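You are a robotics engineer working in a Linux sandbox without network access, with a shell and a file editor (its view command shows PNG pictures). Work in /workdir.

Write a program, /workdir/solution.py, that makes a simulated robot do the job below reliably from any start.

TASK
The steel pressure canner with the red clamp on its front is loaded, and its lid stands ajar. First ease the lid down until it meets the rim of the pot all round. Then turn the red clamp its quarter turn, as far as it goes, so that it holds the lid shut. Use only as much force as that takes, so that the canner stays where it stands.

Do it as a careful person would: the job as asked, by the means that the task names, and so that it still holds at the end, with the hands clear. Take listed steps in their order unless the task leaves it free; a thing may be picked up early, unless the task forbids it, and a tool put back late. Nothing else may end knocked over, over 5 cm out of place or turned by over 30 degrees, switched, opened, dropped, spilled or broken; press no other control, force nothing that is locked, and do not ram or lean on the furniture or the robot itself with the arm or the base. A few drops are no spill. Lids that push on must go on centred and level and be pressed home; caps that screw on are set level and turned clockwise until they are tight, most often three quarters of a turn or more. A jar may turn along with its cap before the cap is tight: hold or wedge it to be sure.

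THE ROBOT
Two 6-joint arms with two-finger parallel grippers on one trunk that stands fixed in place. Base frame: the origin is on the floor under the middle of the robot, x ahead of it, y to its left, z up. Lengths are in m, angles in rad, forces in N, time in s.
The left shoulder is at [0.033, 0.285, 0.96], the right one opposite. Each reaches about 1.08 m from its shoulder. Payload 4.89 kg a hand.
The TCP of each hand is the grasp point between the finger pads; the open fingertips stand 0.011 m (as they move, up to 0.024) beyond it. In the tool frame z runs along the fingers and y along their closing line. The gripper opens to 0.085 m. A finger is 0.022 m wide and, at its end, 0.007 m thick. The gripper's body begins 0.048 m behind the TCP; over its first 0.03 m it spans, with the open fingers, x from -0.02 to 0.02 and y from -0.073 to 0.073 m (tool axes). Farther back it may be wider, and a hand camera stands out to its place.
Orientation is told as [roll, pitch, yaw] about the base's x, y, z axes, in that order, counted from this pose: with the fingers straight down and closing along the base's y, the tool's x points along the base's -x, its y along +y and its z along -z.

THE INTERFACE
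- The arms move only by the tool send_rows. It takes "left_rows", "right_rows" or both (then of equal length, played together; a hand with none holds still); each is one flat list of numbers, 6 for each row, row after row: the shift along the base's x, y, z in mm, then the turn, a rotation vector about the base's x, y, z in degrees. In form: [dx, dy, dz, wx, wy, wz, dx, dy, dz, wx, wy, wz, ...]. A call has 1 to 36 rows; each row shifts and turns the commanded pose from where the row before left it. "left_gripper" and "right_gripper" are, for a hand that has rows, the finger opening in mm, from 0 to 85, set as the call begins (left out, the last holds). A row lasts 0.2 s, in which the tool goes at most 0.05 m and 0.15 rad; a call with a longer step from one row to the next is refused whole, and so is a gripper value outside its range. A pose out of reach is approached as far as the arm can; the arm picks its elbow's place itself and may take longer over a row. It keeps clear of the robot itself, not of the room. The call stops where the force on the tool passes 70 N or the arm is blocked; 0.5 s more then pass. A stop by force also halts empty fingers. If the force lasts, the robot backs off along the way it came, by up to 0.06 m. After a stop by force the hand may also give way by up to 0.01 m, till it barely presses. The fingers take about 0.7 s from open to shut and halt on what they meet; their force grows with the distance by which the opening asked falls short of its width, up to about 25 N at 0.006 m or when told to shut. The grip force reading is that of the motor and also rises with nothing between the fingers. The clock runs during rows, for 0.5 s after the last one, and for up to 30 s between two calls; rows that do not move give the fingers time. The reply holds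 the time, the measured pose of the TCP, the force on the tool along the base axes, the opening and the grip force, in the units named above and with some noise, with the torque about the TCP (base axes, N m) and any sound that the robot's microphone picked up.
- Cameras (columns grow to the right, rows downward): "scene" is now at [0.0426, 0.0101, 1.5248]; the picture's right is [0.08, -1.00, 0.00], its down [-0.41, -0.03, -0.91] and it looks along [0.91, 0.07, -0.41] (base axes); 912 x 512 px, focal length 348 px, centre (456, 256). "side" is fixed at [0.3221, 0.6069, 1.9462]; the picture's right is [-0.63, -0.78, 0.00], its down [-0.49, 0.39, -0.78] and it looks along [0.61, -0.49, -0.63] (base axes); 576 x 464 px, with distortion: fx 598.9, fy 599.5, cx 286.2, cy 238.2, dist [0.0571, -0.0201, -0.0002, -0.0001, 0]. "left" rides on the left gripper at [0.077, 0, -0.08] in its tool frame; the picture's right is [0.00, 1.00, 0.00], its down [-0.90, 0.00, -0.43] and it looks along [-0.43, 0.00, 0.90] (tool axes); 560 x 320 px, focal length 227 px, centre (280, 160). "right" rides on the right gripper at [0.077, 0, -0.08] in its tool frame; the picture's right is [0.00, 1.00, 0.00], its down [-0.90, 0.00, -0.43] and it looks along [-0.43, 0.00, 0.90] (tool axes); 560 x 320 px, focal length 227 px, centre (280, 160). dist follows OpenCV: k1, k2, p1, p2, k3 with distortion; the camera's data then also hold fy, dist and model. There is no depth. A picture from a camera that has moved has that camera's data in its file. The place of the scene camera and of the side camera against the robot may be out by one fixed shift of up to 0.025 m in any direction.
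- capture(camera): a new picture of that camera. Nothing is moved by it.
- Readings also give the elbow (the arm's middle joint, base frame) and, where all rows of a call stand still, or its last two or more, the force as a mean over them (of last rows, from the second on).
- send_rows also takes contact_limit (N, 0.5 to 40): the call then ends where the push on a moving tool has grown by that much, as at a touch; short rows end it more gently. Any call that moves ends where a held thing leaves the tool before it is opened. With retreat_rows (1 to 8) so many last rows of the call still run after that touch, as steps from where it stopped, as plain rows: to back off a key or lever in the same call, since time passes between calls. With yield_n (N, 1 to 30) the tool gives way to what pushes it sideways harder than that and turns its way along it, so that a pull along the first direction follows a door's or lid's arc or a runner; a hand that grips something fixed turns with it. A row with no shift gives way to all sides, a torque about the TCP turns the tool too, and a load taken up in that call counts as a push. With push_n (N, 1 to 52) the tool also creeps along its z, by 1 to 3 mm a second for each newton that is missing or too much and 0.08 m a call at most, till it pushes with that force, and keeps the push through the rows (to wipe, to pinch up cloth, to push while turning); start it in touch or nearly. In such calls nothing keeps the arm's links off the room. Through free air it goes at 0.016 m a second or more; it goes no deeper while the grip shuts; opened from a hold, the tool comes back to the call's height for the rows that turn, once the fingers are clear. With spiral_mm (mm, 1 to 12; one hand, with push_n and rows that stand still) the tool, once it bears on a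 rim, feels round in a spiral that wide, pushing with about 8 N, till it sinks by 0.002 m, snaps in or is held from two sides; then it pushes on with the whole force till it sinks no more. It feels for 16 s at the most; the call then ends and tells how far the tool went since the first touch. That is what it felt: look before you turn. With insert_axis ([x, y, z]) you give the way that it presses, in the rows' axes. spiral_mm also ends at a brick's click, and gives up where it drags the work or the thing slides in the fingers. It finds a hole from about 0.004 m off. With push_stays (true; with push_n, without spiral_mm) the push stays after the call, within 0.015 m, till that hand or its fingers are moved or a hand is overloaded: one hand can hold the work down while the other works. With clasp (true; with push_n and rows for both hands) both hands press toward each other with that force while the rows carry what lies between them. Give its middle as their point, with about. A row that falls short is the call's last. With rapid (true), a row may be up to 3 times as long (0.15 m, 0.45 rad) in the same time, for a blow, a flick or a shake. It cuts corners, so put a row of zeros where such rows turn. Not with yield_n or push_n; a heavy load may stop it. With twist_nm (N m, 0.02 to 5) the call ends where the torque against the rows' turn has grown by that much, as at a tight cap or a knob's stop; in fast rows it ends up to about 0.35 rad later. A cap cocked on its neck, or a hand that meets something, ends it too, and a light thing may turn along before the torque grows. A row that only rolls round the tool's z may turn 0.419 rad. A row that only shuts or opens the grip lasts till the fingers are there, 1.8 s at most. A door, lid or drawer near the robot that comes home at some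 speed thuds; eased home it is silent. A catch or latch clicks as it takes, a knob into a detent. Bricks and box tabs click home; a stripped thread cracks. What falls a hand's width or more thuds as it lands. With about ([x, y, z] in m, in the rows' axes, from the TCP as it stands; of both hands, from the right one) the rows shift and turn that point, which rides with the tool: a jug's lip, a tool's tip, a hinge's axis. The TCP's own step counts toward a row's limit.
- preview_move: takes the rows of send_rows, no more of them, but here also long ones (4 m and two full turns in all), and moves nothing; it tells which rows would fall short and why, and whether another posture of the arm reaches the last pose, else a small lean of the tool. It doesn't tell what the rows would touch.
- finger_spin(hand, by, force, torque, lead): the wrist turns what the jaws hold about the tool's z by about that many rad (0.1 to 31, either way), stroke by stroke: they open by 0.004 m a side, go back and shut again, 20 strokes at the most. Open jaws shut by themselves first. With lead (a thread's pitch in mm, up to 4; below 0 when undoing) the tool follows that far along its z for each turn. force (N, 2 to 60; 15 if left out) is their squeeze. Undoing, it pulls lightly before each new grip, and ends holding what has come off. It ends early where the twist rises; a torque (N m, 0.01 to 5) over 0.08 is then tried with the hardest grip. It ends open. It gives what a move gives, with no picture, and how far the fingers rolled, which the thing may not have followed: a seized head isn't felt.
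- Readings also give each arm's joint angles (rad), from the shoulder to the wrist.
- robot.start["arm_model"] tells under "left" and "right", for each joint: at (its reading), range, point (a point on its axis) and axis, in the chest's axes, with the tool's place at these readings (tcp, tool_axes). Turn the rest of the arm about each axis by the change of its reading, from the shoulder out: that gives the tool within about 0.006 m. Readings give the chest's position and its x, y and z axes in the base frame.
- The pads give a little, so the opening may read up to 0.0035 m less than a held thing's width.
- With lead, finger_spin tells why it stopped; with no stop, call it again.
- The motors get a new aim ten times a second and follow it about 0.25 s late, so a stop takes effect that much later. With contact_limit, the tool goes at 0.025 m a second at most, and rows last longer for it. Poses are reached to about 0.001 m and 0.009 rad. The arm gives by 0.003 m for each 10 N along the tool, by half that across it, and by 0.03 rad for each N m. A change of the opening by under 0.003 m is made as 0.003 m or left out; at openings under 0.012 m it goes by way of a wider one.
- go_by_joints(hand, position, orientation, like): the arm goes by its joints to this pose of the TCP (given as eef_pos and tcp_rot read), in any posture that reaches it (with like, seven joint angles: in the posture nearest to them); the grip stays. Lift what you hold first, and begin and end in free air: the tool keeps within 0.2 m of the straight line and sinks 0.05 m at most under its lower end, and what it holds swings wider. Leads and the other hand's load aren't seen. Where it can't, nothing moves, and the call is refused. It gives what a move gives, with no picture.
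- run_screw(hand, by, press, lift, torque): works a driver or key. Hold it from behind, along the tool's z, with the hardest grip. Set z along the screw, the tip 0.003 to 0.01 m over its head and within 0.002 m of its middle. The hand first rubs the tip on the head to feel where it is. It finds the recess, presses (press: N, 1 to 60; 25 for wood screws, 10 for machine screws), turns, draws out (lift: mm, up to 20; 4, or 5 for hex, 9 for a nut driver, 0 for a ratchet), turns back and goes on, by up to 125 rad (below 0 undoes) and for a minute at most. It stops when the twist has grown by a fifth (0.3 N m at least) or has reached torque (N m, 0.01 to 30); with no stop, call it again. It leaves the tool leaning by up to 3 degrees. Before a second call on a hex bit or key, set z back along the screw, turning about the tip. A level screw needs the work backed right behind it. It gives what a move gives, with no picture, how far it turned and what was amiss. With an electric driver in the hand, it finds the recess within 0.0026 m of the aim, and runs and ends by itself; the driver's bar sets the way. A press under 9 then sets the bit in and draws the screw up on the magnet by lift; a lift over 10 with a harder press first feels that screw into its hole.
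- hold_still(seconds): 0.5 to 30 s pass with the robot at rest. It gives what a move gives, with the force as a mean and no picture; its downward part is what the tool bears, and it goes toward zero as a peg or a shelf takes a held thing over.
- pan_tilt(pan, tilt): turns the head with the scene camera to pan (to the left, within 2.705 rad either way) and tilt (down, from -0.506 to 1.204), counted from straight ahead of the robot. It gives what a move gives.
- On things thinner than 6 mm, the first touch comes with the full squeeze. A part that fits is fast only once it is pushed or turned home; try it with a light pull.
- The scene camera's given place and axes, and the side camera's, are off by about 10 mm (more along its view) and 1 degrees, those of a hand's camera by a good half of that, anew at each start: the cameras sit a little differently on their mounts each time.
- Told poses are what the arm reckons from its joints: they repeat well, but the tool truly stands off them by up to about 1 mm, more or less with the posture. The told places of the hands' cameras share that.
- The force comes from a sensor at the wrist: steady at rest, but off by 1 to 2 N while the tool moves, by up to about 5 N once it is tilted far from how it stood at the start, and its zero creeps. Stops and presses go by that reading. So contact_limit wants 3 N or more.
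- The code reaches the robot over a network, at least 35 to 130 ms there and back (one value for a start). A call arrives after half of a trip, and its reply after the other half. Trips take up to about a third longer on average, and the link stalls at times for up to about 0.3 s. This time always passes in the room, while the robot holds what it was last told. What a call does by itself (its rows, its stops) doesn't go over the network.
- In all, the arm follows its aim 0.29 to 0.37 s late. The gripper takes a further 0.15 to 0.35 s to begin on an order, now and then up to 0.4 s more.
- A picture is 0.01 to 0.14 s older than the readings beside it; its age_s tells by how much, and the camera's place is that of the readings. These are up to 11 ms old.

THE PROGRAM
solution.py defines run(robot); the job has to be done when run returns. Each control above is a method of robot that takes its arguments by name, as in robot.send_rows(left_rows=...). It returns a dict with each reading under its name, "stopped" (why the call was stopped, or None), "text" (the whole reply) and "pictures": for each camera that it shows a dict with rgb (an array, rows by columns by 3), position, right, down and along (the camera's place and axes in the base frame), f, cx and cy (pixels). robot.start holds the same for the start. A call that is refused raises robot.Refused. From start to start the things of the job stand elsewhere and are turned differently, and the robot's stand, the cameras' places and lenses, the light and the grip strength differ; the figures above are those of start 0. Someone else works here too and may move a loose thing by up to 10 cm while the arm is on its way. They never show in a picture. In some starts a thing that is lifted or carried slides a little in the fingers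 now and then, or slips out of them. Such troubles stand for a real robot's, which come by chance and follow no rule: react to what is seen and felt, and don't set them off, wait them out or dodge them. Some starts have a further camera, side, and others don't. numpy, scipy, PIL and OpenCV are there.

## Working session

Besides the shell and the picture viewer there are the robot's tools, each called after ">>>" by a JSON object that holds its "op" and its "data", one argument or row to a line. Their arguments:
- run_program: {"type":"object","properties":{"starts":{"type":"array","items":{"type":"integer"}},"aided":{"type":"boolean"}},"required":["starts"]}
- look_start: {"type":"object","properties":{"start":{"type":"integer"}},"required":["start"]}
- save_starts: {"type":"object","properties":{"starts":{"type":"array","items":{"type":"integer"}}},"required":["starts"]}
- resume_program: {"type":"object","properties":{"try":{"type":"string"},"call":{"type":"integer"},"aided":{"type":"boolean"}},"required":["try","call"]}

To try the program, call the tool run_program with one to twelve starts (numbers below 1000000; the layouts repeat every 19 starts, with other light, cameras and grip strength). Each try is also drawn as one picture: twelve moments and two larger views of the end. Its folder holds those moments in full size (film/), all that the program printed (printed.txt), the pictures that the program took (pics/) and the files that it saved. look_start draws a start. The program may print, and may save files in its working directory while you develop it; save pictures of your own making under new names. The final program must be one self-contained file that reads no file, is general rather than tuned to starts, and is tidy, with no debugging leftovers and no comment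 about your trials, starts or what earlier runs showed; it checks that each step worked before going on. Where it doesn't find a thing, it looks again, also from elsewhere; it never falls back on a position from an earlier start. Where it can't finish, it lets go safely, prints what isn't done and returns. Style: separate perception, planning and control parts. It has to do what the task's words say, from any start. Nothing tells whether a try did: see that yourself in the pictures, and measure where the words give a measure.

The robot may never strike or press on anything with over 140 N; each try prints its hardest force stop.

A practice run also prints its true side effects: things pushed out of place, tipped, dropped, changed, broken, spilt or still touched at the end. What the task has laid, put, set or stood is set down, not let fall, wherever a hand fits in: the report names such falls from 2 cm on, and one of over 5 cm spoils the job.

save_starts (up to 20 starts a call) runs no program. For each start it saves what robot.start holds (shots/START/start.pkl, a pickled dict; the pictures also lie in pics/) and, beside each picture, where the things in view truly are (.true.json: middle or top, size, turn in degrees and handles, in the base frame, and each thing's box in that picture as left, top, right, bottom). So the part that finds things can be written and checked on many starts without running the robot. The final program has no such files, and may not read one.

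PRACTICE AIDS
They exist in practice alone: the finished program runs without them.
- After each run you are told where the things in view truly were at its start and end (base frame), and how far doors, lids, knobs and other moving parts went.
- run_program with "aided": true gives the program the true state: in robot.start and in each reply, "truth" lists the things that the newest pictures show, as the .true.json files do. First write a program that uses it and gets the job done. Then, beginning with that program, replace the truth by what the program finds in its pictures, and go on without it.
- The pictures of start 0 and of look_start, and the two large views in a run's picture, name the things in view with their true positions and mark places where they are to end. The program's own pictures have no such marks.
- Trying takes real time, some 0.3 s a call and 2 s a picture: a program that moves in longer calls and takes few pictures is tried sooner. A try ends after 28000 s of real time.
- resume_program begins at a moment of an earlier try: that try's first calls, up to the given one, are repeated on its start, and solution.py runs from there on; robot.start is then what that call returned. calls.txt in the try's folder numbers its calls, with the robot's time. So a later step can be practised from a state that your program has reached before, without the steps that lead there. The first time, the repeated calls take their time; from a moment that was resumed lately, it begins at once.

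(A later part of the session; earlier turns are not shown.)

```bash
cd /workdir && cat solution.py | sed -n 1,360p
```

```text
"""Ease the pressure canner's lid shut, then turn its red clamp over the lid.

Lengths are in metres, forces in newtons, angles in degrees; poses are 4 x 4 matrices.
"""
import itertools
from typing import NamedTuple

import cv2
import numpy as np
from scipy.optimize import least_squares
from scipy.spatial.transform import Rotation


class Trouble(Exception):
    """A step did not work."""


# ======================================================================================
# Geometry
# ======================================================================================

def pose(shift=(0.0, 0.0, 0.0), yaw=0.0, pitch=0.0, roll=0.0):
    """Frame at `shift` whose x axis is turned left by `yaw` and down by `pitch`."""
    frame = np.eye(4)
    frame[:3, :3] = Rotation.from_euler("ZYX", [yaw, pitch, roll], degrees=True).as_matrix()
    frame[:3, 3] = shift
    return frame


def turn_about(point, **angles):
    return pose(point, **angles) @ pose(-np.asarray(point))


def apply(frame, points):
    return np.asarray(points) @ frame[:3, :3].T + frame[:3, 3]


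def step_between(start, end):
    """The shift and the rotation vector, in the base's axes, from one pose to another."""
    return (end - start)[:3, 3], Rotation.from_matrix(end[:3, :3] @ start[:3, :3].T).as_rotvec(degrees=True)


def rings(*profile):
    """Corners of a body of revolution, from (radius, height) pairs."""
    round_about = np.linspace(0.0, 2 * np.pi, 48, endpoint=False)
    return np.array([(radius * np.cos(a), radius * np.sin(a), height)
                     for radius, height in profile for a in round_about])


def block(xs, ys, zs, bevel):
    """Corners of a box with bevelled edges."""
    corners = np.array(list(itertools.product(xs, ys, zs)))
    inward = bevel * np.sign(corners.mean(axis=0) - corners)
    return np.vstack([corners + inward * (1 - axis) for axis in np.eye(3)])


def loop(x, half_width, foot, top, bend, rod):
    """Corners of the hull of a round rod that is bent into an arch across y."""
    quarter = np.radians(np.arange(0, 91, 15))
    half = [(half_width - bend + bend * np.cos(a), top - bend + bend * np.sin(a), a) for a in quarter]
    return np.array([(x + rod * np.sin(b), side * (y + rod * np.cos(b) * np.cos(a)),
                      z + rod * np.cos(b) * np.sin(a))
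                     for y, z, a in half + [(half_width, foot, 0.0)]
                     for b in np.radians([-90, -45, 0, 45, 90]) for side in (-1, 1)])


# The canner's frame lies on the pot's axis at the height of the hinge: x to the back, z up.
# The lid's parts are given as when it is shut, the clamp's from its pivot as when it is shut.
HINGE = np.array([0.140, 0.0, 0.0])
PIVOT = np.array([-0.140, 0.0, -0.050])
HANDLE = np.array([-0.060, 0.0, 0.035])
HANDLE_WIDTH, LUG_WIDTH = 0.058, 0.012
CLAMP_FRONT, CLAMP_HALF_WIDTH, CLAMP_ENDS = -0.008, 0.009, (-0.0095, 0.0605)
LID_UNDERSIDE = (0.1275, -0.0235)
SHAPES = {
    "pot": rings((0.125, -0.025), (0.125, -0.191)),
    "lid": rings(LID_UNDERSIDE, (0.1275, -0.0075), (0.123, -0.002), (0.020, 0.024)),
    "underside": rings(LID_UNDERSIDE),
    "handle": loop(HANDLE[0], 0.025, 0.010, HANDLE[2], 0.012, 0.004),
    "bar": block((CLAMP_FRONT, 0.001), (-CLAMP_HALF_WIDTH, CLAMP_HALF_WIDTH), CLAMP_ENDS, 0.0013),
    "hook": block((CLAMP_FRONT, 0.0095), (-CLAMP_HALF_WIDTH, CLAMP_HALF_WIDTH), (0.051, CLAMP_ENDS[1]), 0.0005),
}
PARTS = {"pot": ("pot",), "lid": ("lid", "underside", "handle"), "clamp": ("bar", "hook")}


class Canner(NamedTuple):
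    """Where the canner stands, and how far its lid and its clamp are from shut."""
    x: float
    y: float
    z: float
    yaw: float
    lid: float
    clamp: float

    def frame(self):
        return pose(self[:3], yaw=self.yaw)

    def lid_frame(self, angle):
        return self.frame() @ turn_about(HINGE, pitch=angle)

    def clamp_frame(self, angle):
        return self.frame() @ pose(PIVOT, roll=angle)

    def bodies(self):
        """The corners of each convex body, in the base frame."""
        frames = {"pot": self.frame(), "lid": self.lid_frame(self.lid), "clamp": self.clamp_frame(self.clamp)}
        return {name: apply(frames[part], SHAPES[name]) for part, names in PARTS.items() for name in names}


# ======================================================================================
# Perception: the canner's outline is fitted to the edges in the pictures
# ======================================================================================

# A camera's mount error (a shift along and a turn about its own axes), and how far a fit may change it.
NO_MOUNT_ERROR = np.zeros(6)
MOUNT_UNKNOWN = np.array([0.006, 0.006, 0.010] + [0.6] * 3)
MOUNT_TILTED = np.array([1e-6] * 3 + [1.0] * 3)
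MOUNT_KNOWN = MOUNT_UNKNOWN / 1000
CANNER_SPREAD = np.array([0.05, 0.05, 0.05, 10.0, 10.0, 10.0])
HIDDEN_BY = {"pot": ("lid", "bar", "hook"), "lid": ("pot", "bar", "hook", "handle"),
             "underside": ("pot", "bar", "hook"), "handle": ("lid",), "bar": ("hook",), "hook": ("bar",)}
OPEN_FINGER = np.vstack([block((-0.012, 0.012), (0.041, 0.053), (-0.020, 0.013), 0.0),
                         block((-0.020, 0.020), (0.030, 0.075), (-0.050, -0.030), 0.0)])
# How far, in pixels, edges are looked for in each round of a fit.
NEAR_SEARCH = (7, 5, 3.5, 2.5, 2.5)
WIDE_SEARCH = (32, 24, 16, 11) + NEAR_SEARCH
FAINT_EDGE, CLEAR_EDGE = 6.0, 16.0
ENOUGH_SUPPORT, GOOD_SUPPORT = 0.45, 0.6


class View:
    """A picture and its camera; `tool` is the pose of the open hand that the camera rides on."""

    def __init__(self, picture, tool=None):
        self.image = cv2.GaussianBlur(picture["rgb"].astype(np.float32), (0, 0), 0.6)
        self.redness = self.image[..., 0] - 1.5 * self.image[..., 1]
        self.size = np.array(self.image.shape[1::-1])
        self.focal = picture["f"]
        self.centre = np.array([picture["cx"], picture["cy"]]) - 0.5
        self.frame = np.eye(4)
        self.frame[:3] = np.column_stack([picture[key] for key in ("right", "down", "along", "position")])
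        self.fingers = [] if tool is None else [apply(tool, OPEN_FINGER * (1, side, 1)) for side in (-1, 1)]

    def camera(self, mount):
        return self.frame @ pose(mount[:3], *mount[3:])

    def project(self, bodies, mount):
        to_camera = np.linalg.inv(self.camera(mount))
        local = {name: apply(to_camera, corners) for name, corners in bodies.items()}
        return {name: p[:, :2] / np.maximum(p[:, 2:], 0.005) * self.focal + self.centre for name, p in local.items()}

    def rays(self, pixels, mount):
        local = np.column_stack([(pixels - self.centre) / self.focal, np.ones(len(pixels))])
        return local @ self.camera(mount)[:3, :3].T

    def edges(self, points, normals, reach, red):
        """Offset and strength of the clearest edge within `reach` pixels along each normal."""
        offsets = np.arange(-reach - 0.5, reach + 0.51, 0.25)
        at = (points[:, None] + offsets[:, None] * normals[:, None]).astype(np.float32)
        profiles = cv2.remap(self.redness if red else self.image, at[..., 0], at[..., 1], cv2.INTER_LINEAR)
        steps = profiles[:, :-4] - profiles[:, 4:]
        steps = steps if red else np.linalg.norm(steps, axis=2)
        best = steps.argmax(axis=1)
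        is_peak = (best > 0) & (best < steps.shape[1] - 1)
        return offsets[2:-2][best], np.maximum(steps.max(axis=1), 0.0) * is_peak


class Outline(NamedTuple):
    """Points on a body's outline, each between two of its corners, and the edges found beside them."""
    body: str
    first: np.ndarray
    second: np.ndarray
    share: np.ndarray
    normals: np.ndarray
    found: np.ndarray
    strength: np.ndarray

    def misfit(self, pixels):
        corners = pixels[self.body]
        points = corners[self.first] * (1 - self.share) + corners[self.second] * self.share
        return np.sum((points - self.found) * self.normals, axis=1)


def hull_of(pixels):
    """Indices of the corners on the convex hull, and the outward normals and lengths of its sides."""
    order = cv2.convexHull(pixels.astype(np.float32), returnPoints=False)[:, 0]
    sides = np.roll(pixels[order], -1, axis=0) - pixels[order]
    lengths = np.linalg.norm(sides, axis=1) + 1e-9
    return order, sides[:, ::-1] * (1, -1) / lengths[:, None], lengths


def trace_outlines(view, canner, mount, reach, parts=tuple(PARTS)):
    """The visible outlines of the canner's parts, matched to edges within `reach` pixels."""
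    fingers = {f"finger {n}": corners for n, corners in enumerate(view.fingers)}
    pixels = view.project({**canner.bodies(), **fingers}, mount)
    hulls = {name: hull_of(corners) for name, corners in pixels.items()}
    eye_height = apply(np.linalg.inv(canner.lid_frame(canner.lid)), view.frame[:3, 3])[2]

    def covered(points, name, margin):
        order, normals, _ = hulls[name]
        return np.all(points @ normals.T - np.sum(pixels[name][order] * normals, axis=1) < margin, axis=1)

    outlines = []
    for body in (name for part in parts for name in PARTS[part]):
        if body == "underside" and eye_height > LID_UNDERSIDE[1] - 0.02:
            continue
        red = body in PARTS["clamp"]
        order, normals, lengths = hulls[body]
        ends = np.cumsum(lengths)
        along = np.arange(0.5, ends[-1], max(1.5 if red or body == "handle" else 4.0, ends[-1] / 400))
        side = np.searchsorted(ends, along)
        first, second = order[side], np.roll(order, -1)[side]
        share = (1 - (ends[side] - along) / lengths[side])[:, None]
        points = pixels[body][first] * (1 - share) + pixels[body][second] * share
        seen = np.all((points > reach + 1) & (points < view.size - reach - 2), axis=1)
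        for name in HIDDEN_BY[body]:
            seen &= ~covered(points, name, -0.5 if red else 2.0)
        for name in fingers:
            seen &= ~covered(points, name, reach + 4.0)
        if seen.any():
            points, outward = points[seen], normals[side[seen]]
            offset, strength = view.edges(points, outward, reach, red)
            outlines.append(Outline(body, first[seen], second[seen], share[seen], outward,
                                    points + offset[:, None] * outward, strength))
    return outlines, pixels


def support(view, canner, mount, part, tolerance=1.25):
    """Share of a part's outline that lies on edges of the picture; None if hardly any of it is in view."""
    outlines, pixels = trace_outlines(view, canner, mount, 2 * tolerance, [part])
    if sum(len(outline.found) for outline in outlines) < 20:
        return None
    return np.concatenate([np.minimum(outline.strength / CLEAR_EDGE, 1.0)
                           * np.exp(-(outline.misfit(pixels) / tolerance) ** 2) for outline in outlines]).mean()


def least_support(views, canner, mount):
    """The poorest support that a part has in a view; zero if no view shows some part."""
    shares = [[support(view, canner, mount, part) for view in views] for part in PARTS]
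    return min(min((share for share in row if share is not None), default=0.0) for row in shares)


def fit(views, canner, mount, mount_spread, reaches=NEAR_SEARCH):
    """The canner and the mount error that bring the outlines onto the edges in all views."""
    prior, spread = np.r_[canner, mount], np.r_[CANNER_SPREAD, mount_spread]
    state = prior.copy()
    for reach in reaches:
        traced = [trace_outlines(view, Canner(*state[:6]), state[6:], reach)[0] for view in views]
        if not any(traced):
            break
        usable = np.concatenate([outline.strength > FAINT_EDGE for outlines in traced for outline in outlines])

        def misfits(values):
            bodies = Canner(*values[:6]).bodies()
            pixels = [view.project(bodies, values[6:]) for view in views]
            return np.concatenate([outline.misfit(seen) for outlines, seen in zip(traced, pixels)
                                   for outline in outlines])[usable]

        errors = misfits(state)
        slopes = np.column_stack([misfits(state + step) - errors for step in np.diag(spread * 1e-3)]) * 1e3
        change = np.zeros(len(state))
        for _ in range(5):
            weights = 0.3 / (1 + ((errors + slopes @ change) / (reach / 4)) ** 2)
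            change = np.linalg.solve((slopes.T * weights) @ slopes + np.eye(len(state)),
                                     (prior - state) / spread - slopes.T @ (weights * errors))
        state += change * spread
    return Canner(*state[:6]), state[6:]


def best_angle(view, canner, mount, part):
    """The canner with its lid or clamp at the angle that suits the picture best."""
    choices = [canner._replace(**{part: angle}) for angle in np.arange(0.0, 91.0, 1.5)]
    return max(choices, key=lambda choice: support(view, choice, mount, part, 2.0) or 0.0)


def red_bars(view):
    """The two ends, in pixels, of each red patch that is shaped like the clamp."""
    red, green = view.image[..., 0], view.image[..., 1]
    purity = (red - green) / (red + green + 20.0)
    bars = []
    for level in (0.42, 0.32, 0.22):
        for patch in cv2.findContours(np.uint8(purity > level), cv2.RETR_LIST, cv2.CHAIN_APPROX_SIMPLE)[0]:
            middle, sides, turn = cv2.minAreaRect(patch)
            length, width = max(sides) + 1, min(sides) + 1
            if length < 12 or not 2.0 < length / width < 6.5 or cv2.contourArea(patch) < 0.65 * np.prod(sides):
                continue
            turn = np.radians(turn + 90 * (sides[1] > sides[0]))
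            half = length / 2 * np.array([np.cos(turn), np.sin(turn)])
            if all(np.linalg.norm(bar.mean(axis=0) - middle) > width / 2 for bar in bars):
                bars.append(np.array([middle - half, middle + half]))
    return bars


def canner_behind(view, bar, mount, yaw, scale):
    """The canner whose clamp would show as `bar` if it were turned by `yaw`; None if there is none."""
    axes = pose(yaw=yaw)[:3, :3]
    rays = view.rays(bar, mount) @ axes
    if rays[:, 0].min() < 0.2:
        return None
    pivot_end, hook_end = sorted(rays / rays[:, :1], key=lambda ray: ray[2] - ray[1])
    span = hook_end - pivot_end
    depth = scale * np.ptp(CLAMP_ENDS) / np.linalg.norm(span)
    clamp = np.degrees(np.arctan2(-span[1], span[2]))
    if not (-15 < clamp < 105 and depth < 1.6):
        return None
    pivot = depth * pivot_end - apply(pose(roll=clamp), (CLAMP_FRONT / 2, 0.0, CLAMP_ENDS[0]))
    return Canner(*(view.camera(mount)[:3, 3] + axes @ (pivot - PIVOT)), yaw, 45.0, clamp)


def detect(view, mount):
    """Finds the canner in one picture, by a red bar with a pot and a lid around it; None if it isn't there."""
    guesses = []
    for bar in red_bars(view):
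        choices = [canner_behind(view, bar, mount, yaw, scale)
                   for yaw in np.arange(-44.0, 45.0, 4.0) for scale in (0.92, 0.96, 1.0, 1.04, 1.08, 1.13)]
        rated = [(support(view, choice, mount, "pot", 2.0) or 0.0, choice) for choice in choices if choice]
        guesses += sorted(rated, reverse=True)[:3]
    fits = [fit([view], best_angle(view, guess, mount, "lid"), mount, MOUNT_TILTED)
            for _, guess in sorted(guesses, reverse=True)[:6]]
    share, canner = max(((least_support([view], *found), found[0]) for found in fits), default=(0.0, None))
    return canner if share >= ENOUGH_SUPPORT else None


def track(view, canner, mount):
    """Finds the canner again, first where it was seen last; None if it isn't in the picture."""
    guess = best_angle(view, best_angle(view, canner, mount, "lid"), mount, "clamp")
    found = fit([view], guess, mount, MOUNT_KNOWN)[0]
    if least_support([view], found, mount) < GOOD_SUPPORT:
        found = detect(view, mount)
    return found and fit([view], found, mount, MOUNT_KNOWN)[0]


# ======================================================================================
# Planning: the tool's poses, from where the canner was seen
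# ======================================================================================

OPEN = 0.085


def tool_at(frame, pad=(0.0, 0.0, 0.0)):
    """The tool with its fingers along the frame's x, its camera below and `pad` (tool axes) at the origin."""
    return frame @ pose(pitch=90.0) @ pose(-np.asarray(pad))


def facing_canner(canner, back, up, pitch, roll=0.0):
    """A pose from which to look at the canner, so far back and up from the clamp's pivot."""
    return tool_at(canner.frame() @ pose(PIVOT + (-back, 0.0, up), pitch=pitch, roll=roll))


def facing_work_top(side):
    """A pose close to the robot from which a hand's camera overlooks the work top."""
    left = 1.0 if side == "left" else -1.0
    return tool_at(pose((0.50, 0.25 * left, 1.30), yaw=-15.0 * left, pitch=35.0))


def sweep(start, end, step):
    """Evenly spaced angles after `start` up to `end`, at most `step` apart."""
    return np.linspace(start, end, int(np.ceil(abs(end - start) / step)) + 1)[1:]
```

```bash
cd /workdir && cat solution.py | sed -n 360,700p
```

```text
# Places to look from. The rolled ones tell the camera's mount error from the canner's place.
FAR_LOOK, HIGH_LOOK, CLOSE_LOOK = (0.22, 0.14, 30.0), (0.12, 0.24, 45.0), (0.13, 0.16, 35.0)
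SURVEY = (FAR_LOOK, (0.13, 0.14, 20.0, -55.0), (0.13, 0.14, 20.0, 55.0), HIGH_LOOK)


class Touch(NamedTuple):
    """A way to meet the lid: `pad` (tool axes) lies at `point` (lid axes), and the fingers point
    down by `slant` more than the lid does, within the range `pitches`."""
    point: tuple
    pad: tuple
    slant: float
    pitches: tuple
    width: float = 0.0

    def tool(self, canner, angle, shift=(0.0, 0.0, 0.0)):
        slant = np.clip(angle + self.slant, *self.pitches) - angle
        return tool_at(canner.lid_frame(angle) @ pose(np.add(self.point, shift), pitch=slant), self.pad)


FINGERTIPS = Touch((-0.103, 0.0, 0.001), (0.011, 0.0, 0.011), 0.0, (20.0, 28.0))
BY_HANDLE = Touch((HANDLE[0], 0.0, 0.024), (0.007, 0.0, 0.009), 13.0, (25.0, 60.0), HANDLE_WIDTH)
# The lug that the clamp hooks over lies nearer to the robot than the handle.
BY_LUG = Touch((-0.133, 0.0, -0.009), (0.0, 0.0, 0.019), 0.0, (0.0, 60.0), LUG_WIDTH)
LID_STANDOFF = (-0.05, 0.0, 0.02)
HOVER = 4.0
# The hinge holds a wide open lid; a nearly shut one sinks by itself, so it has to be in the grip by then.
SELF_HOLDING_ANGLES = (26.0, 24.0, 22.0, 20.0)


def choose_hold(canner, reach):
    """How to hold the lid, and the angle to which it must be tipped so that the hand gets there."""
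    angles = [canner.lid]
    if reach.allows(FINGERTIPS.tool(canner, canner.lid + HOVER)):
        angles += [angle for angle in SELF_HOLDING_ANGLES if angle < canner.lid - 1.5]
    for hold, angle in itertools.product((BY_HANDLE, BY_LUG), angles):
        if reach.allows(hold.tool(canner, angle)):
            return hold, angle
    raise Trouble("the lid is out of reach")


CLAMP_STANDOFF, CLAMP_PLAY = 0.07, 10.0


def at_clamp(canner, angle, back=0.0):
    """The open hand with one finger against the clamp's trailing side, near its free end."""
    contact = pose((CLAMP_FRONT / 2 - back, -CLAMP_HALF_WIDTH, 0.045))
    return tool_at(canner.clamp_frame(angle) @ contact, (0.0, -OPEN / 2, 0.001))


class Reach:
    """Tells from the arm's model whether the tool gets to a pose with the elbow still bent."""
    ELBOW, LEAST_BEND = 3, 0.35

    def __init__(self, start, side):
        model = start["arm_model"][side]
        self.chest = pose(start["chest position"])
        self.chest[:3, :3] = np.transpose(start["chest axes"])
        self.tool = pose(model["tcp"])
        self.tool[:3, :3] = np.transpose(model["tool_axes"])
        ranges = np.array(model["range"])
        moving = ranges[:, 0] < ranges[:, 1]
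        ranges[self.ELBOW, 0] = self.LEAST_BEND
        self.points, self.axes = np.array(model["point"])[moving], np.array(model["axis"])[moving]
        self.turns = (ranges - np.array(model["at"])[:, None])[moving].T

    def tool_after(self, turns):
        frame = self.chest
        for point, axis, turn in zip(self.points, self.axes, turns):
            joint = pose(point)
            joint[:3, :3] = Rotation.from_rotvec(axis * turn).as_matrix()
            frame = frame @ joint @ pose(-point)
        return frame @ self.tool

    def allows(self, goal):
        def misses(turns):
            shift, turn = step_between(self.tool_after(turns), goal)
            return np.r_[shift, turn / 200]

        nearest = least_squares(misses, np.clip(0.0, *(self.turns + [[0.1], [-0.1]])), bounds=self.turns)
        return np.linalg.norm(nearest.fun) < 0.0005


# ======================================================================================
# Control
# ======================================================================================

# Paces: the longest shift and turn of one row.
TRAVEL, CAREFUL, GENTLE, CREEP = (0.030, 6.0), (0.005, 3.0), (0.0025, 2.5), (0.0005, 0.7)
# Pushes that end a move: on the way, while working, near a part, and at a stop that is felt for.
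WAY_LIMIT, WORK_LIMIT, TOUCH_LIMIT, STOP_PUSH = 15.0, 9.0, 5.0, 4.5
MOVING_ROWS, STILL_ROWS = 33, [np.zeros(6)] * 3
FORCE_NOISE, STIFFNESS = 1.5, 6000.0


class Arm:
    """One arm: its newest readings, the pose that it was last sent to, and its moves."""

    def __init__(self, robot, side):
        self.robot, self.side = robot, side
        self.read(robot.start)
        self.aim = self.tool

    def read(self, reply):
        roll, pitch, yaw = np.degrees(reply[f"{self.side}_tcp_rot"])
        self.tool = pose(reply[f"{self.side}_eef_pos"], yaw, pitch, roll) @ pose(pitch=180.0)
        self.force = np.array(reply[f"{self.side}_wrist_force"])
        self.opening = reply[f"{self.side}_gripper_width"]

    def send(self, rows, **options):
        """Plays the rows and then stands still for a steady force reading; False if the arm was stopped."""
        rows = np.ravel(rows + STILL_ROWS).tolist()
        reply = self.robot.send_rows(**{f"{self.side}_rows": rows}, **options)
        self.read(reply)
        if reply["stopped"]:
            self.aim = self.tool
        return not reply["stopped"]

    def set_fingers(self, opening):
        self.send(STILL_ROWS, **{f"{self.side}_gripper": 1000 * opening})

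    def follow(self, path, pace, limit=None):
        """Goes through the poses; False if a push of `limit` or anything else stopped the tool."""
        rows = []
        for goal in path:
            shift, turn = step_between(self.aim, goal)
            count = int(max(np.linalg.norm(shift) / pace[0], np.linalg.norm(turn) / pace[1])) + 1
            rows += [np.r_[1000 * shift, turn] / count] * count
            self.aim = goal
        options = {"contact_limit": limit} if limit else {}
        return all(self.send(rows[n:n + MOVING_ROWS], **options) for n in range(0, len(rows), MOVING_ROWS))

    def move(self, goal, pace=CAREFUL, limit=WAY_LIMIT):
        """Goes to a pose in free air, and makes sure that the tool is there."""
        for most_shift, most_turn in ((0.0015, 1.2), (0.002, 1.5), (0.004, 2.5)):
            if not self.follow([goal], pace, limit):
                raise Trouble("the hand met something on its way")
            shift, turn = step_between(self.tool, goal)
            if np.linalg.norm(shift) < most_shift and np.linalg.norm(turn) < most_turn:
                return
            self.aim = self.tool
        raise Trouble("the hand doesn't get where it should")

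    def meets_stop(self, goal, pace, push):
        """Goes toward a pose until `push` stops the tool twice at one place; False if it never does."""
        stops = []
        while len(stops) < 6 and not self.follow([goal], pace, push):
            stops.append(self.tool[:3, 3])
            if len(stops) > 1 and np.linalg.norm(stops[-1] - stops[-2]) < 0.001:
                return True
        return False

    def let_go(self):
        """Opens the fingers and draws them straight back."""
        self.set_fingers(OPEN)
        self.aim = self.tool
        self.follow([self.tool @ pose((0.0, 0.0, -0.05))], CAREFUL, WORK_LIMIT)

    def look(self):
        return View(self.robot.capture(camera=self.side)["pictures"][self.side], self.tool)


def slack(load):
    """The shift of the tool that takes a load off it."""
    return np.sign(load) * np.maximum(np.abs(load) - FORCE_NOISE, 0.0) / STIFFNESS


# ======================================================================================
# The job
# ======================================================================================

LID_SHUT, CLAMP_SHUT = 1.5, 2.5
TRIES = 4


class Job:
    """The steps of the job; each checks its own result and may be begun anew."""

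    def __init__(self, robot):
        self.robot = robot
        self.arms = {side: Arm(robot, side) for side in ("left", "right")}
        self.arm = self.canner = None
        self.mount = NO_MOUNT_ERROR

    def overviews(self):
        """Pictures of the work top: from the head as it stands, then turned, then from the hands."""
        yield View(self.robot.capture(camera="scene")["pictures"]["scene"])
        for pan in (0.6, -0.6, 0.0):
            self.robot.pan_tilt(pan=pan, tilt=0.45)
            yield View(self.robot.capture(camera="scene")["pictures"]["scene"])
        for side, arm in self.arms.items():
            arm.set_fingers(OPEN)
            arm.move(facing_work_top(side), TRAVEL, None)
            yield arm.look()

    def search(self):
        """Roughly where the canner is."""
        for view in self.overviews():
            canner = detect(view, NO_MOUNT_ERROR)
            if canner:
                return canner
        raise Trouble("the canner is nowhere to be seen")

    def survey(self):
        """Finds the canner, and measures it and the hand camera's mount error from several sides."""
        self.canner = self.search()
        self.arm = self.arm or self.arms["left" if self.canner.y > 0 else "right"]
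        self.arm.set_fingers(OPEN)
        self.arm.move(facing_canner(self.canner, *FAR_LOOK), TRAVEL, None)
        views = []
        for place in SURVEY:
            self.arm.move(facing_canner(self.canner, *place))
            views.append(self.arm.look())
            self.canner = detect(views[-1], NO_MOUNT_ERROR) or self.canner
        canner, mount = fit(views, self.canner, NO_MOUNT_ERROR, MOUNT_UNKNOWN, WIDE_SEARCH)
        if least_support(views, canner, mount) < ENOUGH_SUPPORT:
            raise Trouble("the pictures of the canner don't agree")
        self.canner, self.mount = canner, mount

    def inspect(self):
        """The canner as it is now, seen from close by; it is followed if it has been moved."""
        for place in (CLOSE_LOOK, HIGH_LOOK, FAR_LOOK, CLOSE_LOOK):
            self.arm.move(facing_canner(self.canner, *place))
            seen = track(self.arm.look(), self.canner, self.mount)
            steady = seen and np.linalg.norm(np.subtract(seen[:3], self.canner[:3])) < 0.008
            self.canner = seen or self.search()
            if steady:
                return seen
        raise Trouble("the canner isn't seen to stand still")

    def approach(self, part, standoff, goal):
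        """Brings the open hand up to a part, after a last look from the standoff."""
        self.arm.move(standoff)
        if (support(self.arm.look(), self.canner, self.mount, part, 4.0) or 0.0) < GOOD_SUPPORT:
            raise Trouble(f"the {part} is no longer where it was")
        self.arm.move(goal, GENTLE, TOUCH_LIMIT)

    def shut_lid(self):
        """Brings the lid down onto the rim, and sees that it lies there."""
        canner = self.inspect()
        if canner.lid > LID_SHUT:
            hold, angle = choose_hold(canner, Reach(self.robot.start, self.arm.side))
            if angle < canner.lid:
                self.tip_lid(canner, angle)
                canner = self.inspect()
                if abs(canner.lid - angle) > 2.0:
                    raise Trouble(f"the lid stands at {canner.lid:.0f} degrees, not at {angle:.0f}")
            self.lower_lid(canner, hold)
            canner = self.inspect()
        if canner.lid > LID_SHUT:
            raise Trouble(f"the lid is still open by {canner.lid:.1f} degrees")

    def tip_lid(self, canner, angle):
        """Eases the lid down to `angle` with the fingertips on its front."""
        arm, above = self.arm, canner.lid + HOVER
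        self.approach("lid", FINGERTIPS.tool(canner, above, LID_STANDOFF), FINGERTIPS.tool(canner, above))
        if not arm.follow([FINGERTIPS.tool(canner, a) for a in sweep(above, angle, 2.0)], GENTLE, TOUCH_LIMIT):
            raise Trouble("the lid resists")
        arm.move(FINGERTIPS.tool(canner, angle, LID_STANDOFF), limit=WORK_LIMIT)

    def lower_lid(self, canner, hold):
        """Grips the lid and leads it round its hinge onto the rim, giving way to any load off that arc."""
        arm, give = self.arm, np.zeros(3)
        self.approach("lid", hold.tool(canner, canner.lid, LID_STANDOFF), hold.tool(canner, canner.lid))
        unloaded = arm.force

        def give_way(angle):
            give[:2] += slack((arm.force - unloaded) @ canner.lid_frame(angle)[:3, :2])

        for play in (0.005, 0.002, -0.002, -0.006):
            arm.set_fingers(hold.width + play)
            give_way(canner.lid)
            arm.follow([hold.tool(canner, canner.lid, give)], GENTLE)
        for angle in sweep(canner.lid, 2.0, 2.5):
            if abs(arm.opening - hold.width) > 0.004:
                raise Trouble("the fingers don't hold the lid")
            if arm.meets_stop(hold.tool(canner, angle, give), GENTLE, WORK_LIMIT):
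                raise Trouble("something holds the lid up")
            give_way(angle)
        if not arm.meets_stop(hold.tool(canner, -4.0, give), CREEP, STOP_PUSH):
            raise Trouble("the lid wasn't felt to meet the rim")
        arm.set_fingers(OPEN)
        arm.move(hold.tool(canner, 0.0, LID_STANDOFF), limit=WORK_LIMIT)

    def shut_clamp(self):
        """Turns the clamp over the shut lid, and sees that it stands upright there."""
        canner = self.inspect()
        if canner.lid > LID_SHUT:
            raise Trouble("the lid isn't shut")
        self.turn_clamp(canner)
        canner = self.inspect()
        if canner.clamp > CLAMP_SHUT or canner.lid > LID_SHUT:
            raise Trouble(f"the clamp is {canner.clamp:.1f} and the lid {canner.lid:.1f} degrees from shut")

    def turn_clamp(self, canner):
        """Pushes the clamp round with one finger until it is felt to meet its stop."""
        arm, behind = self.arm, canner.clamp + CLAMP_PLAY
        self.approach("clamp", at_clamp(canner, behind, CLAMP_STANDOFF), at_clamp(canner, behind))
        if not arm.follow([at_clamp(canner, angle) for angle in sweep(behind, 7.0, 2.0)], GENTLE, WORK_LIMIT):
            raise Trouble("the clamp resists")
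        at_stop = arm.meets_stop(at_clamp(canner, -CLAMP_PLAY), CREEP, STOP_PUSH)
        arm.follow([at_clamp(canner, CLAMP_PLAY)], GENTLE)
        arm.move(at_clamp(canner, CLAMP_PLAY, CLAMP_STANDOFF), limit=WORK_LIMIT)
        if not at_stop:
            raise Trouble("the clamp wasn't felt to meet its stop")

    def stand_clear(self):
        self.arm.move(facing_canner(self.canner, *FAR_LOOK))

    def attempt(self, step):
        """Runs a step until it works, letting go after each failure; False if it never did."""
        for _ in range(TRIES):
            try:
                step()
                return True
            except (Trouble, self.robot.Refused) as trouble:
                print(f"Trouble: {trouble}.")
            if self.arm:
                self.arm.let_go()
        return False


def run(robot):
    job = Job(robot)
    steps = [("find the canner", job.survey), ("ease the lid shut", job.shut_lid),
             ("turn the clamp to its stop", job.shut_clamp), ("draw the hand clear", job.stand_clear)]
    for done, (_, step) in enumerate(steps):
        if not job.attempt(step):
            print("Not done: " + "; ".join(name for name, _ in steps[done:]) + ".")
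            return
    print(f"Done: the lid is seen at {job.canner.lid:.1f} and the clamp at {job.canner.clamp:.1f} degrees.")
```

View /workdir/runs/010_start38/film.png

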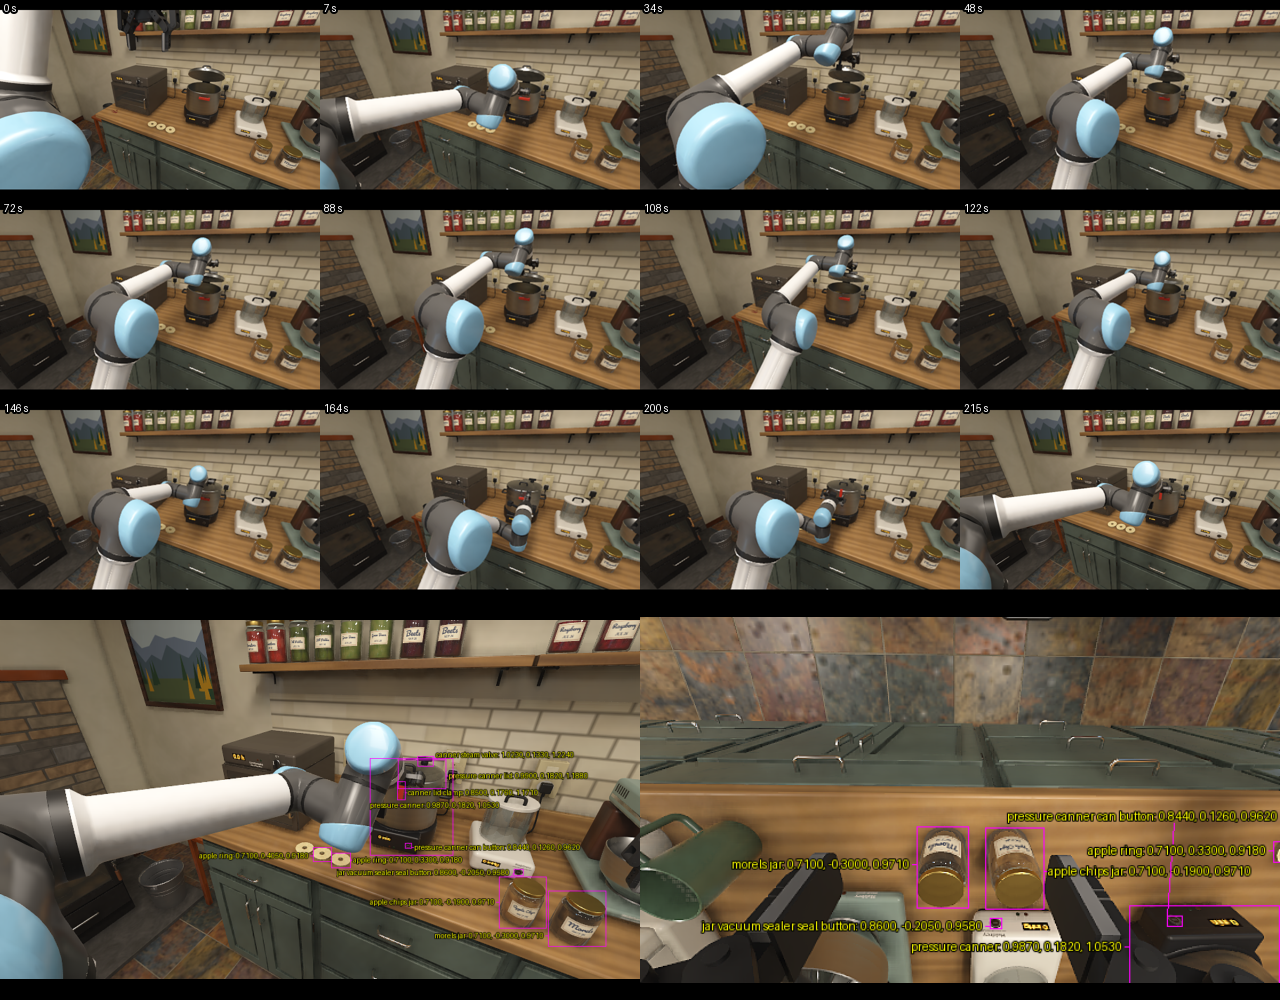

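```bash
cd /workdir && for d in runs/010_*; do cmp -s $d/solution.py solution.py && echo -n "same  "; echo "$d: $(cat $d/printed.txt | tr '\n' ' ')"; done; head -c 1200 runs/010_start38/calls.txt
```

```text
same  runs/010_start123: Done: the lid is seen at 0.2 and the clamp at 0.1 degrees. 
same  runs/010_start21: Done: the lid is seen at 0.0 and the clamp at -0.1 degrees. 
same  runs/010_start22: Done: the lid is seen at -0.2 and the clamp at -0.0 degrees. 
same  runs/010_start31415: Done: the lid is seen at 0.1 and the clamp at 0.2 degrees. 
same  runs/010_start38: Done: the lid is seen at -0.6 and the clamp at -0.2 degrees. 
same  runs/010_start39: Done: the lid is seen at 0.2 and the clamp at 0.4 degrees. 
same  runs/010_start4567: Done: the lid is seen at -0.1 and the clamp at 0.1 degrees. 
same  runs/010_start57: Done: the lid is seen at -0.4 and the clamp at -0.1 degrees. 
same  runs/010_start58: Done: the lid is seen at -0.5 and the clamp at 0.4 degrees. 
same  runs/010_start760: Done: the lid is seen at 0.0 and the clamp at 0.2 degrees. 
same  runs/010_start761: Done: the lid is seen at -0.2 and the clamp at 0.6 degrees. 
same  runs/010_start9001: Done: the lid is seen at -0.5 and the clamp at 0.2 degrees. 
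1 0.1 s capture
2 2.9 s send_rows
3 6.9 s send_rows
4 8.4 s send_rows
5 8.6 s capture
6 14.5 s send_rows
7 16.1 s send_rows
8 16.2 s capture
9 24.6 s send_rows
10 26.7 s send_rows
11 28.3 s send_rows
12 28.4 s capture
13 34.2 s send_rows
14 34.3 s capture
15 39.6 s send_rows
16 39.8 s capture
17 48.0 s send_rows
18 51.2 s send_rows
19 52.7 s send_rows
20 52.8 s capture
21 58.6 s send_rows
22 60.2 s send_rows
23 66.4 s send_rows
24 70.0 s send_rows
25 71.5 s send_rows
26 79.3 s send_rows
27 79.4 s capture
28 87.5 s send_rows
29 90.9 s send_rows
30 91.0 s capture
31 96.8 s send_rows
32 98.4 s send_rows
33 100.7 s send_rows
34 102.3 s send_rows
35 104.3 s send_rows
36 105.8 s send_rows
37 108.0 s send_rows
38 109.6 s send_rows
39 111.5 s send_rows
40 113.1 s send_rows
41 115.3 s send_rows
42 117.4 s send_rows
43 119.6 s send_rows
44 121.8 s send_rows
45 124.0 s send_rows
46 126.2 s send_rows
47 128.4 s send_rows
48 130.6 s send_rows
49 132.7 s send_rows
50 134.9 s send_rows
51 138.8 s send_rows
52 140.4 s send_rows
53 142.8 s send_rows
54 146.4 s send_rows
55 154.4 s send_rows
56 154.5 s capture
57 156.2 s send_rows
58 156.3 s capture
59 164.4 s send_rows
60 166.2 s send_rows
61 167.7
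```

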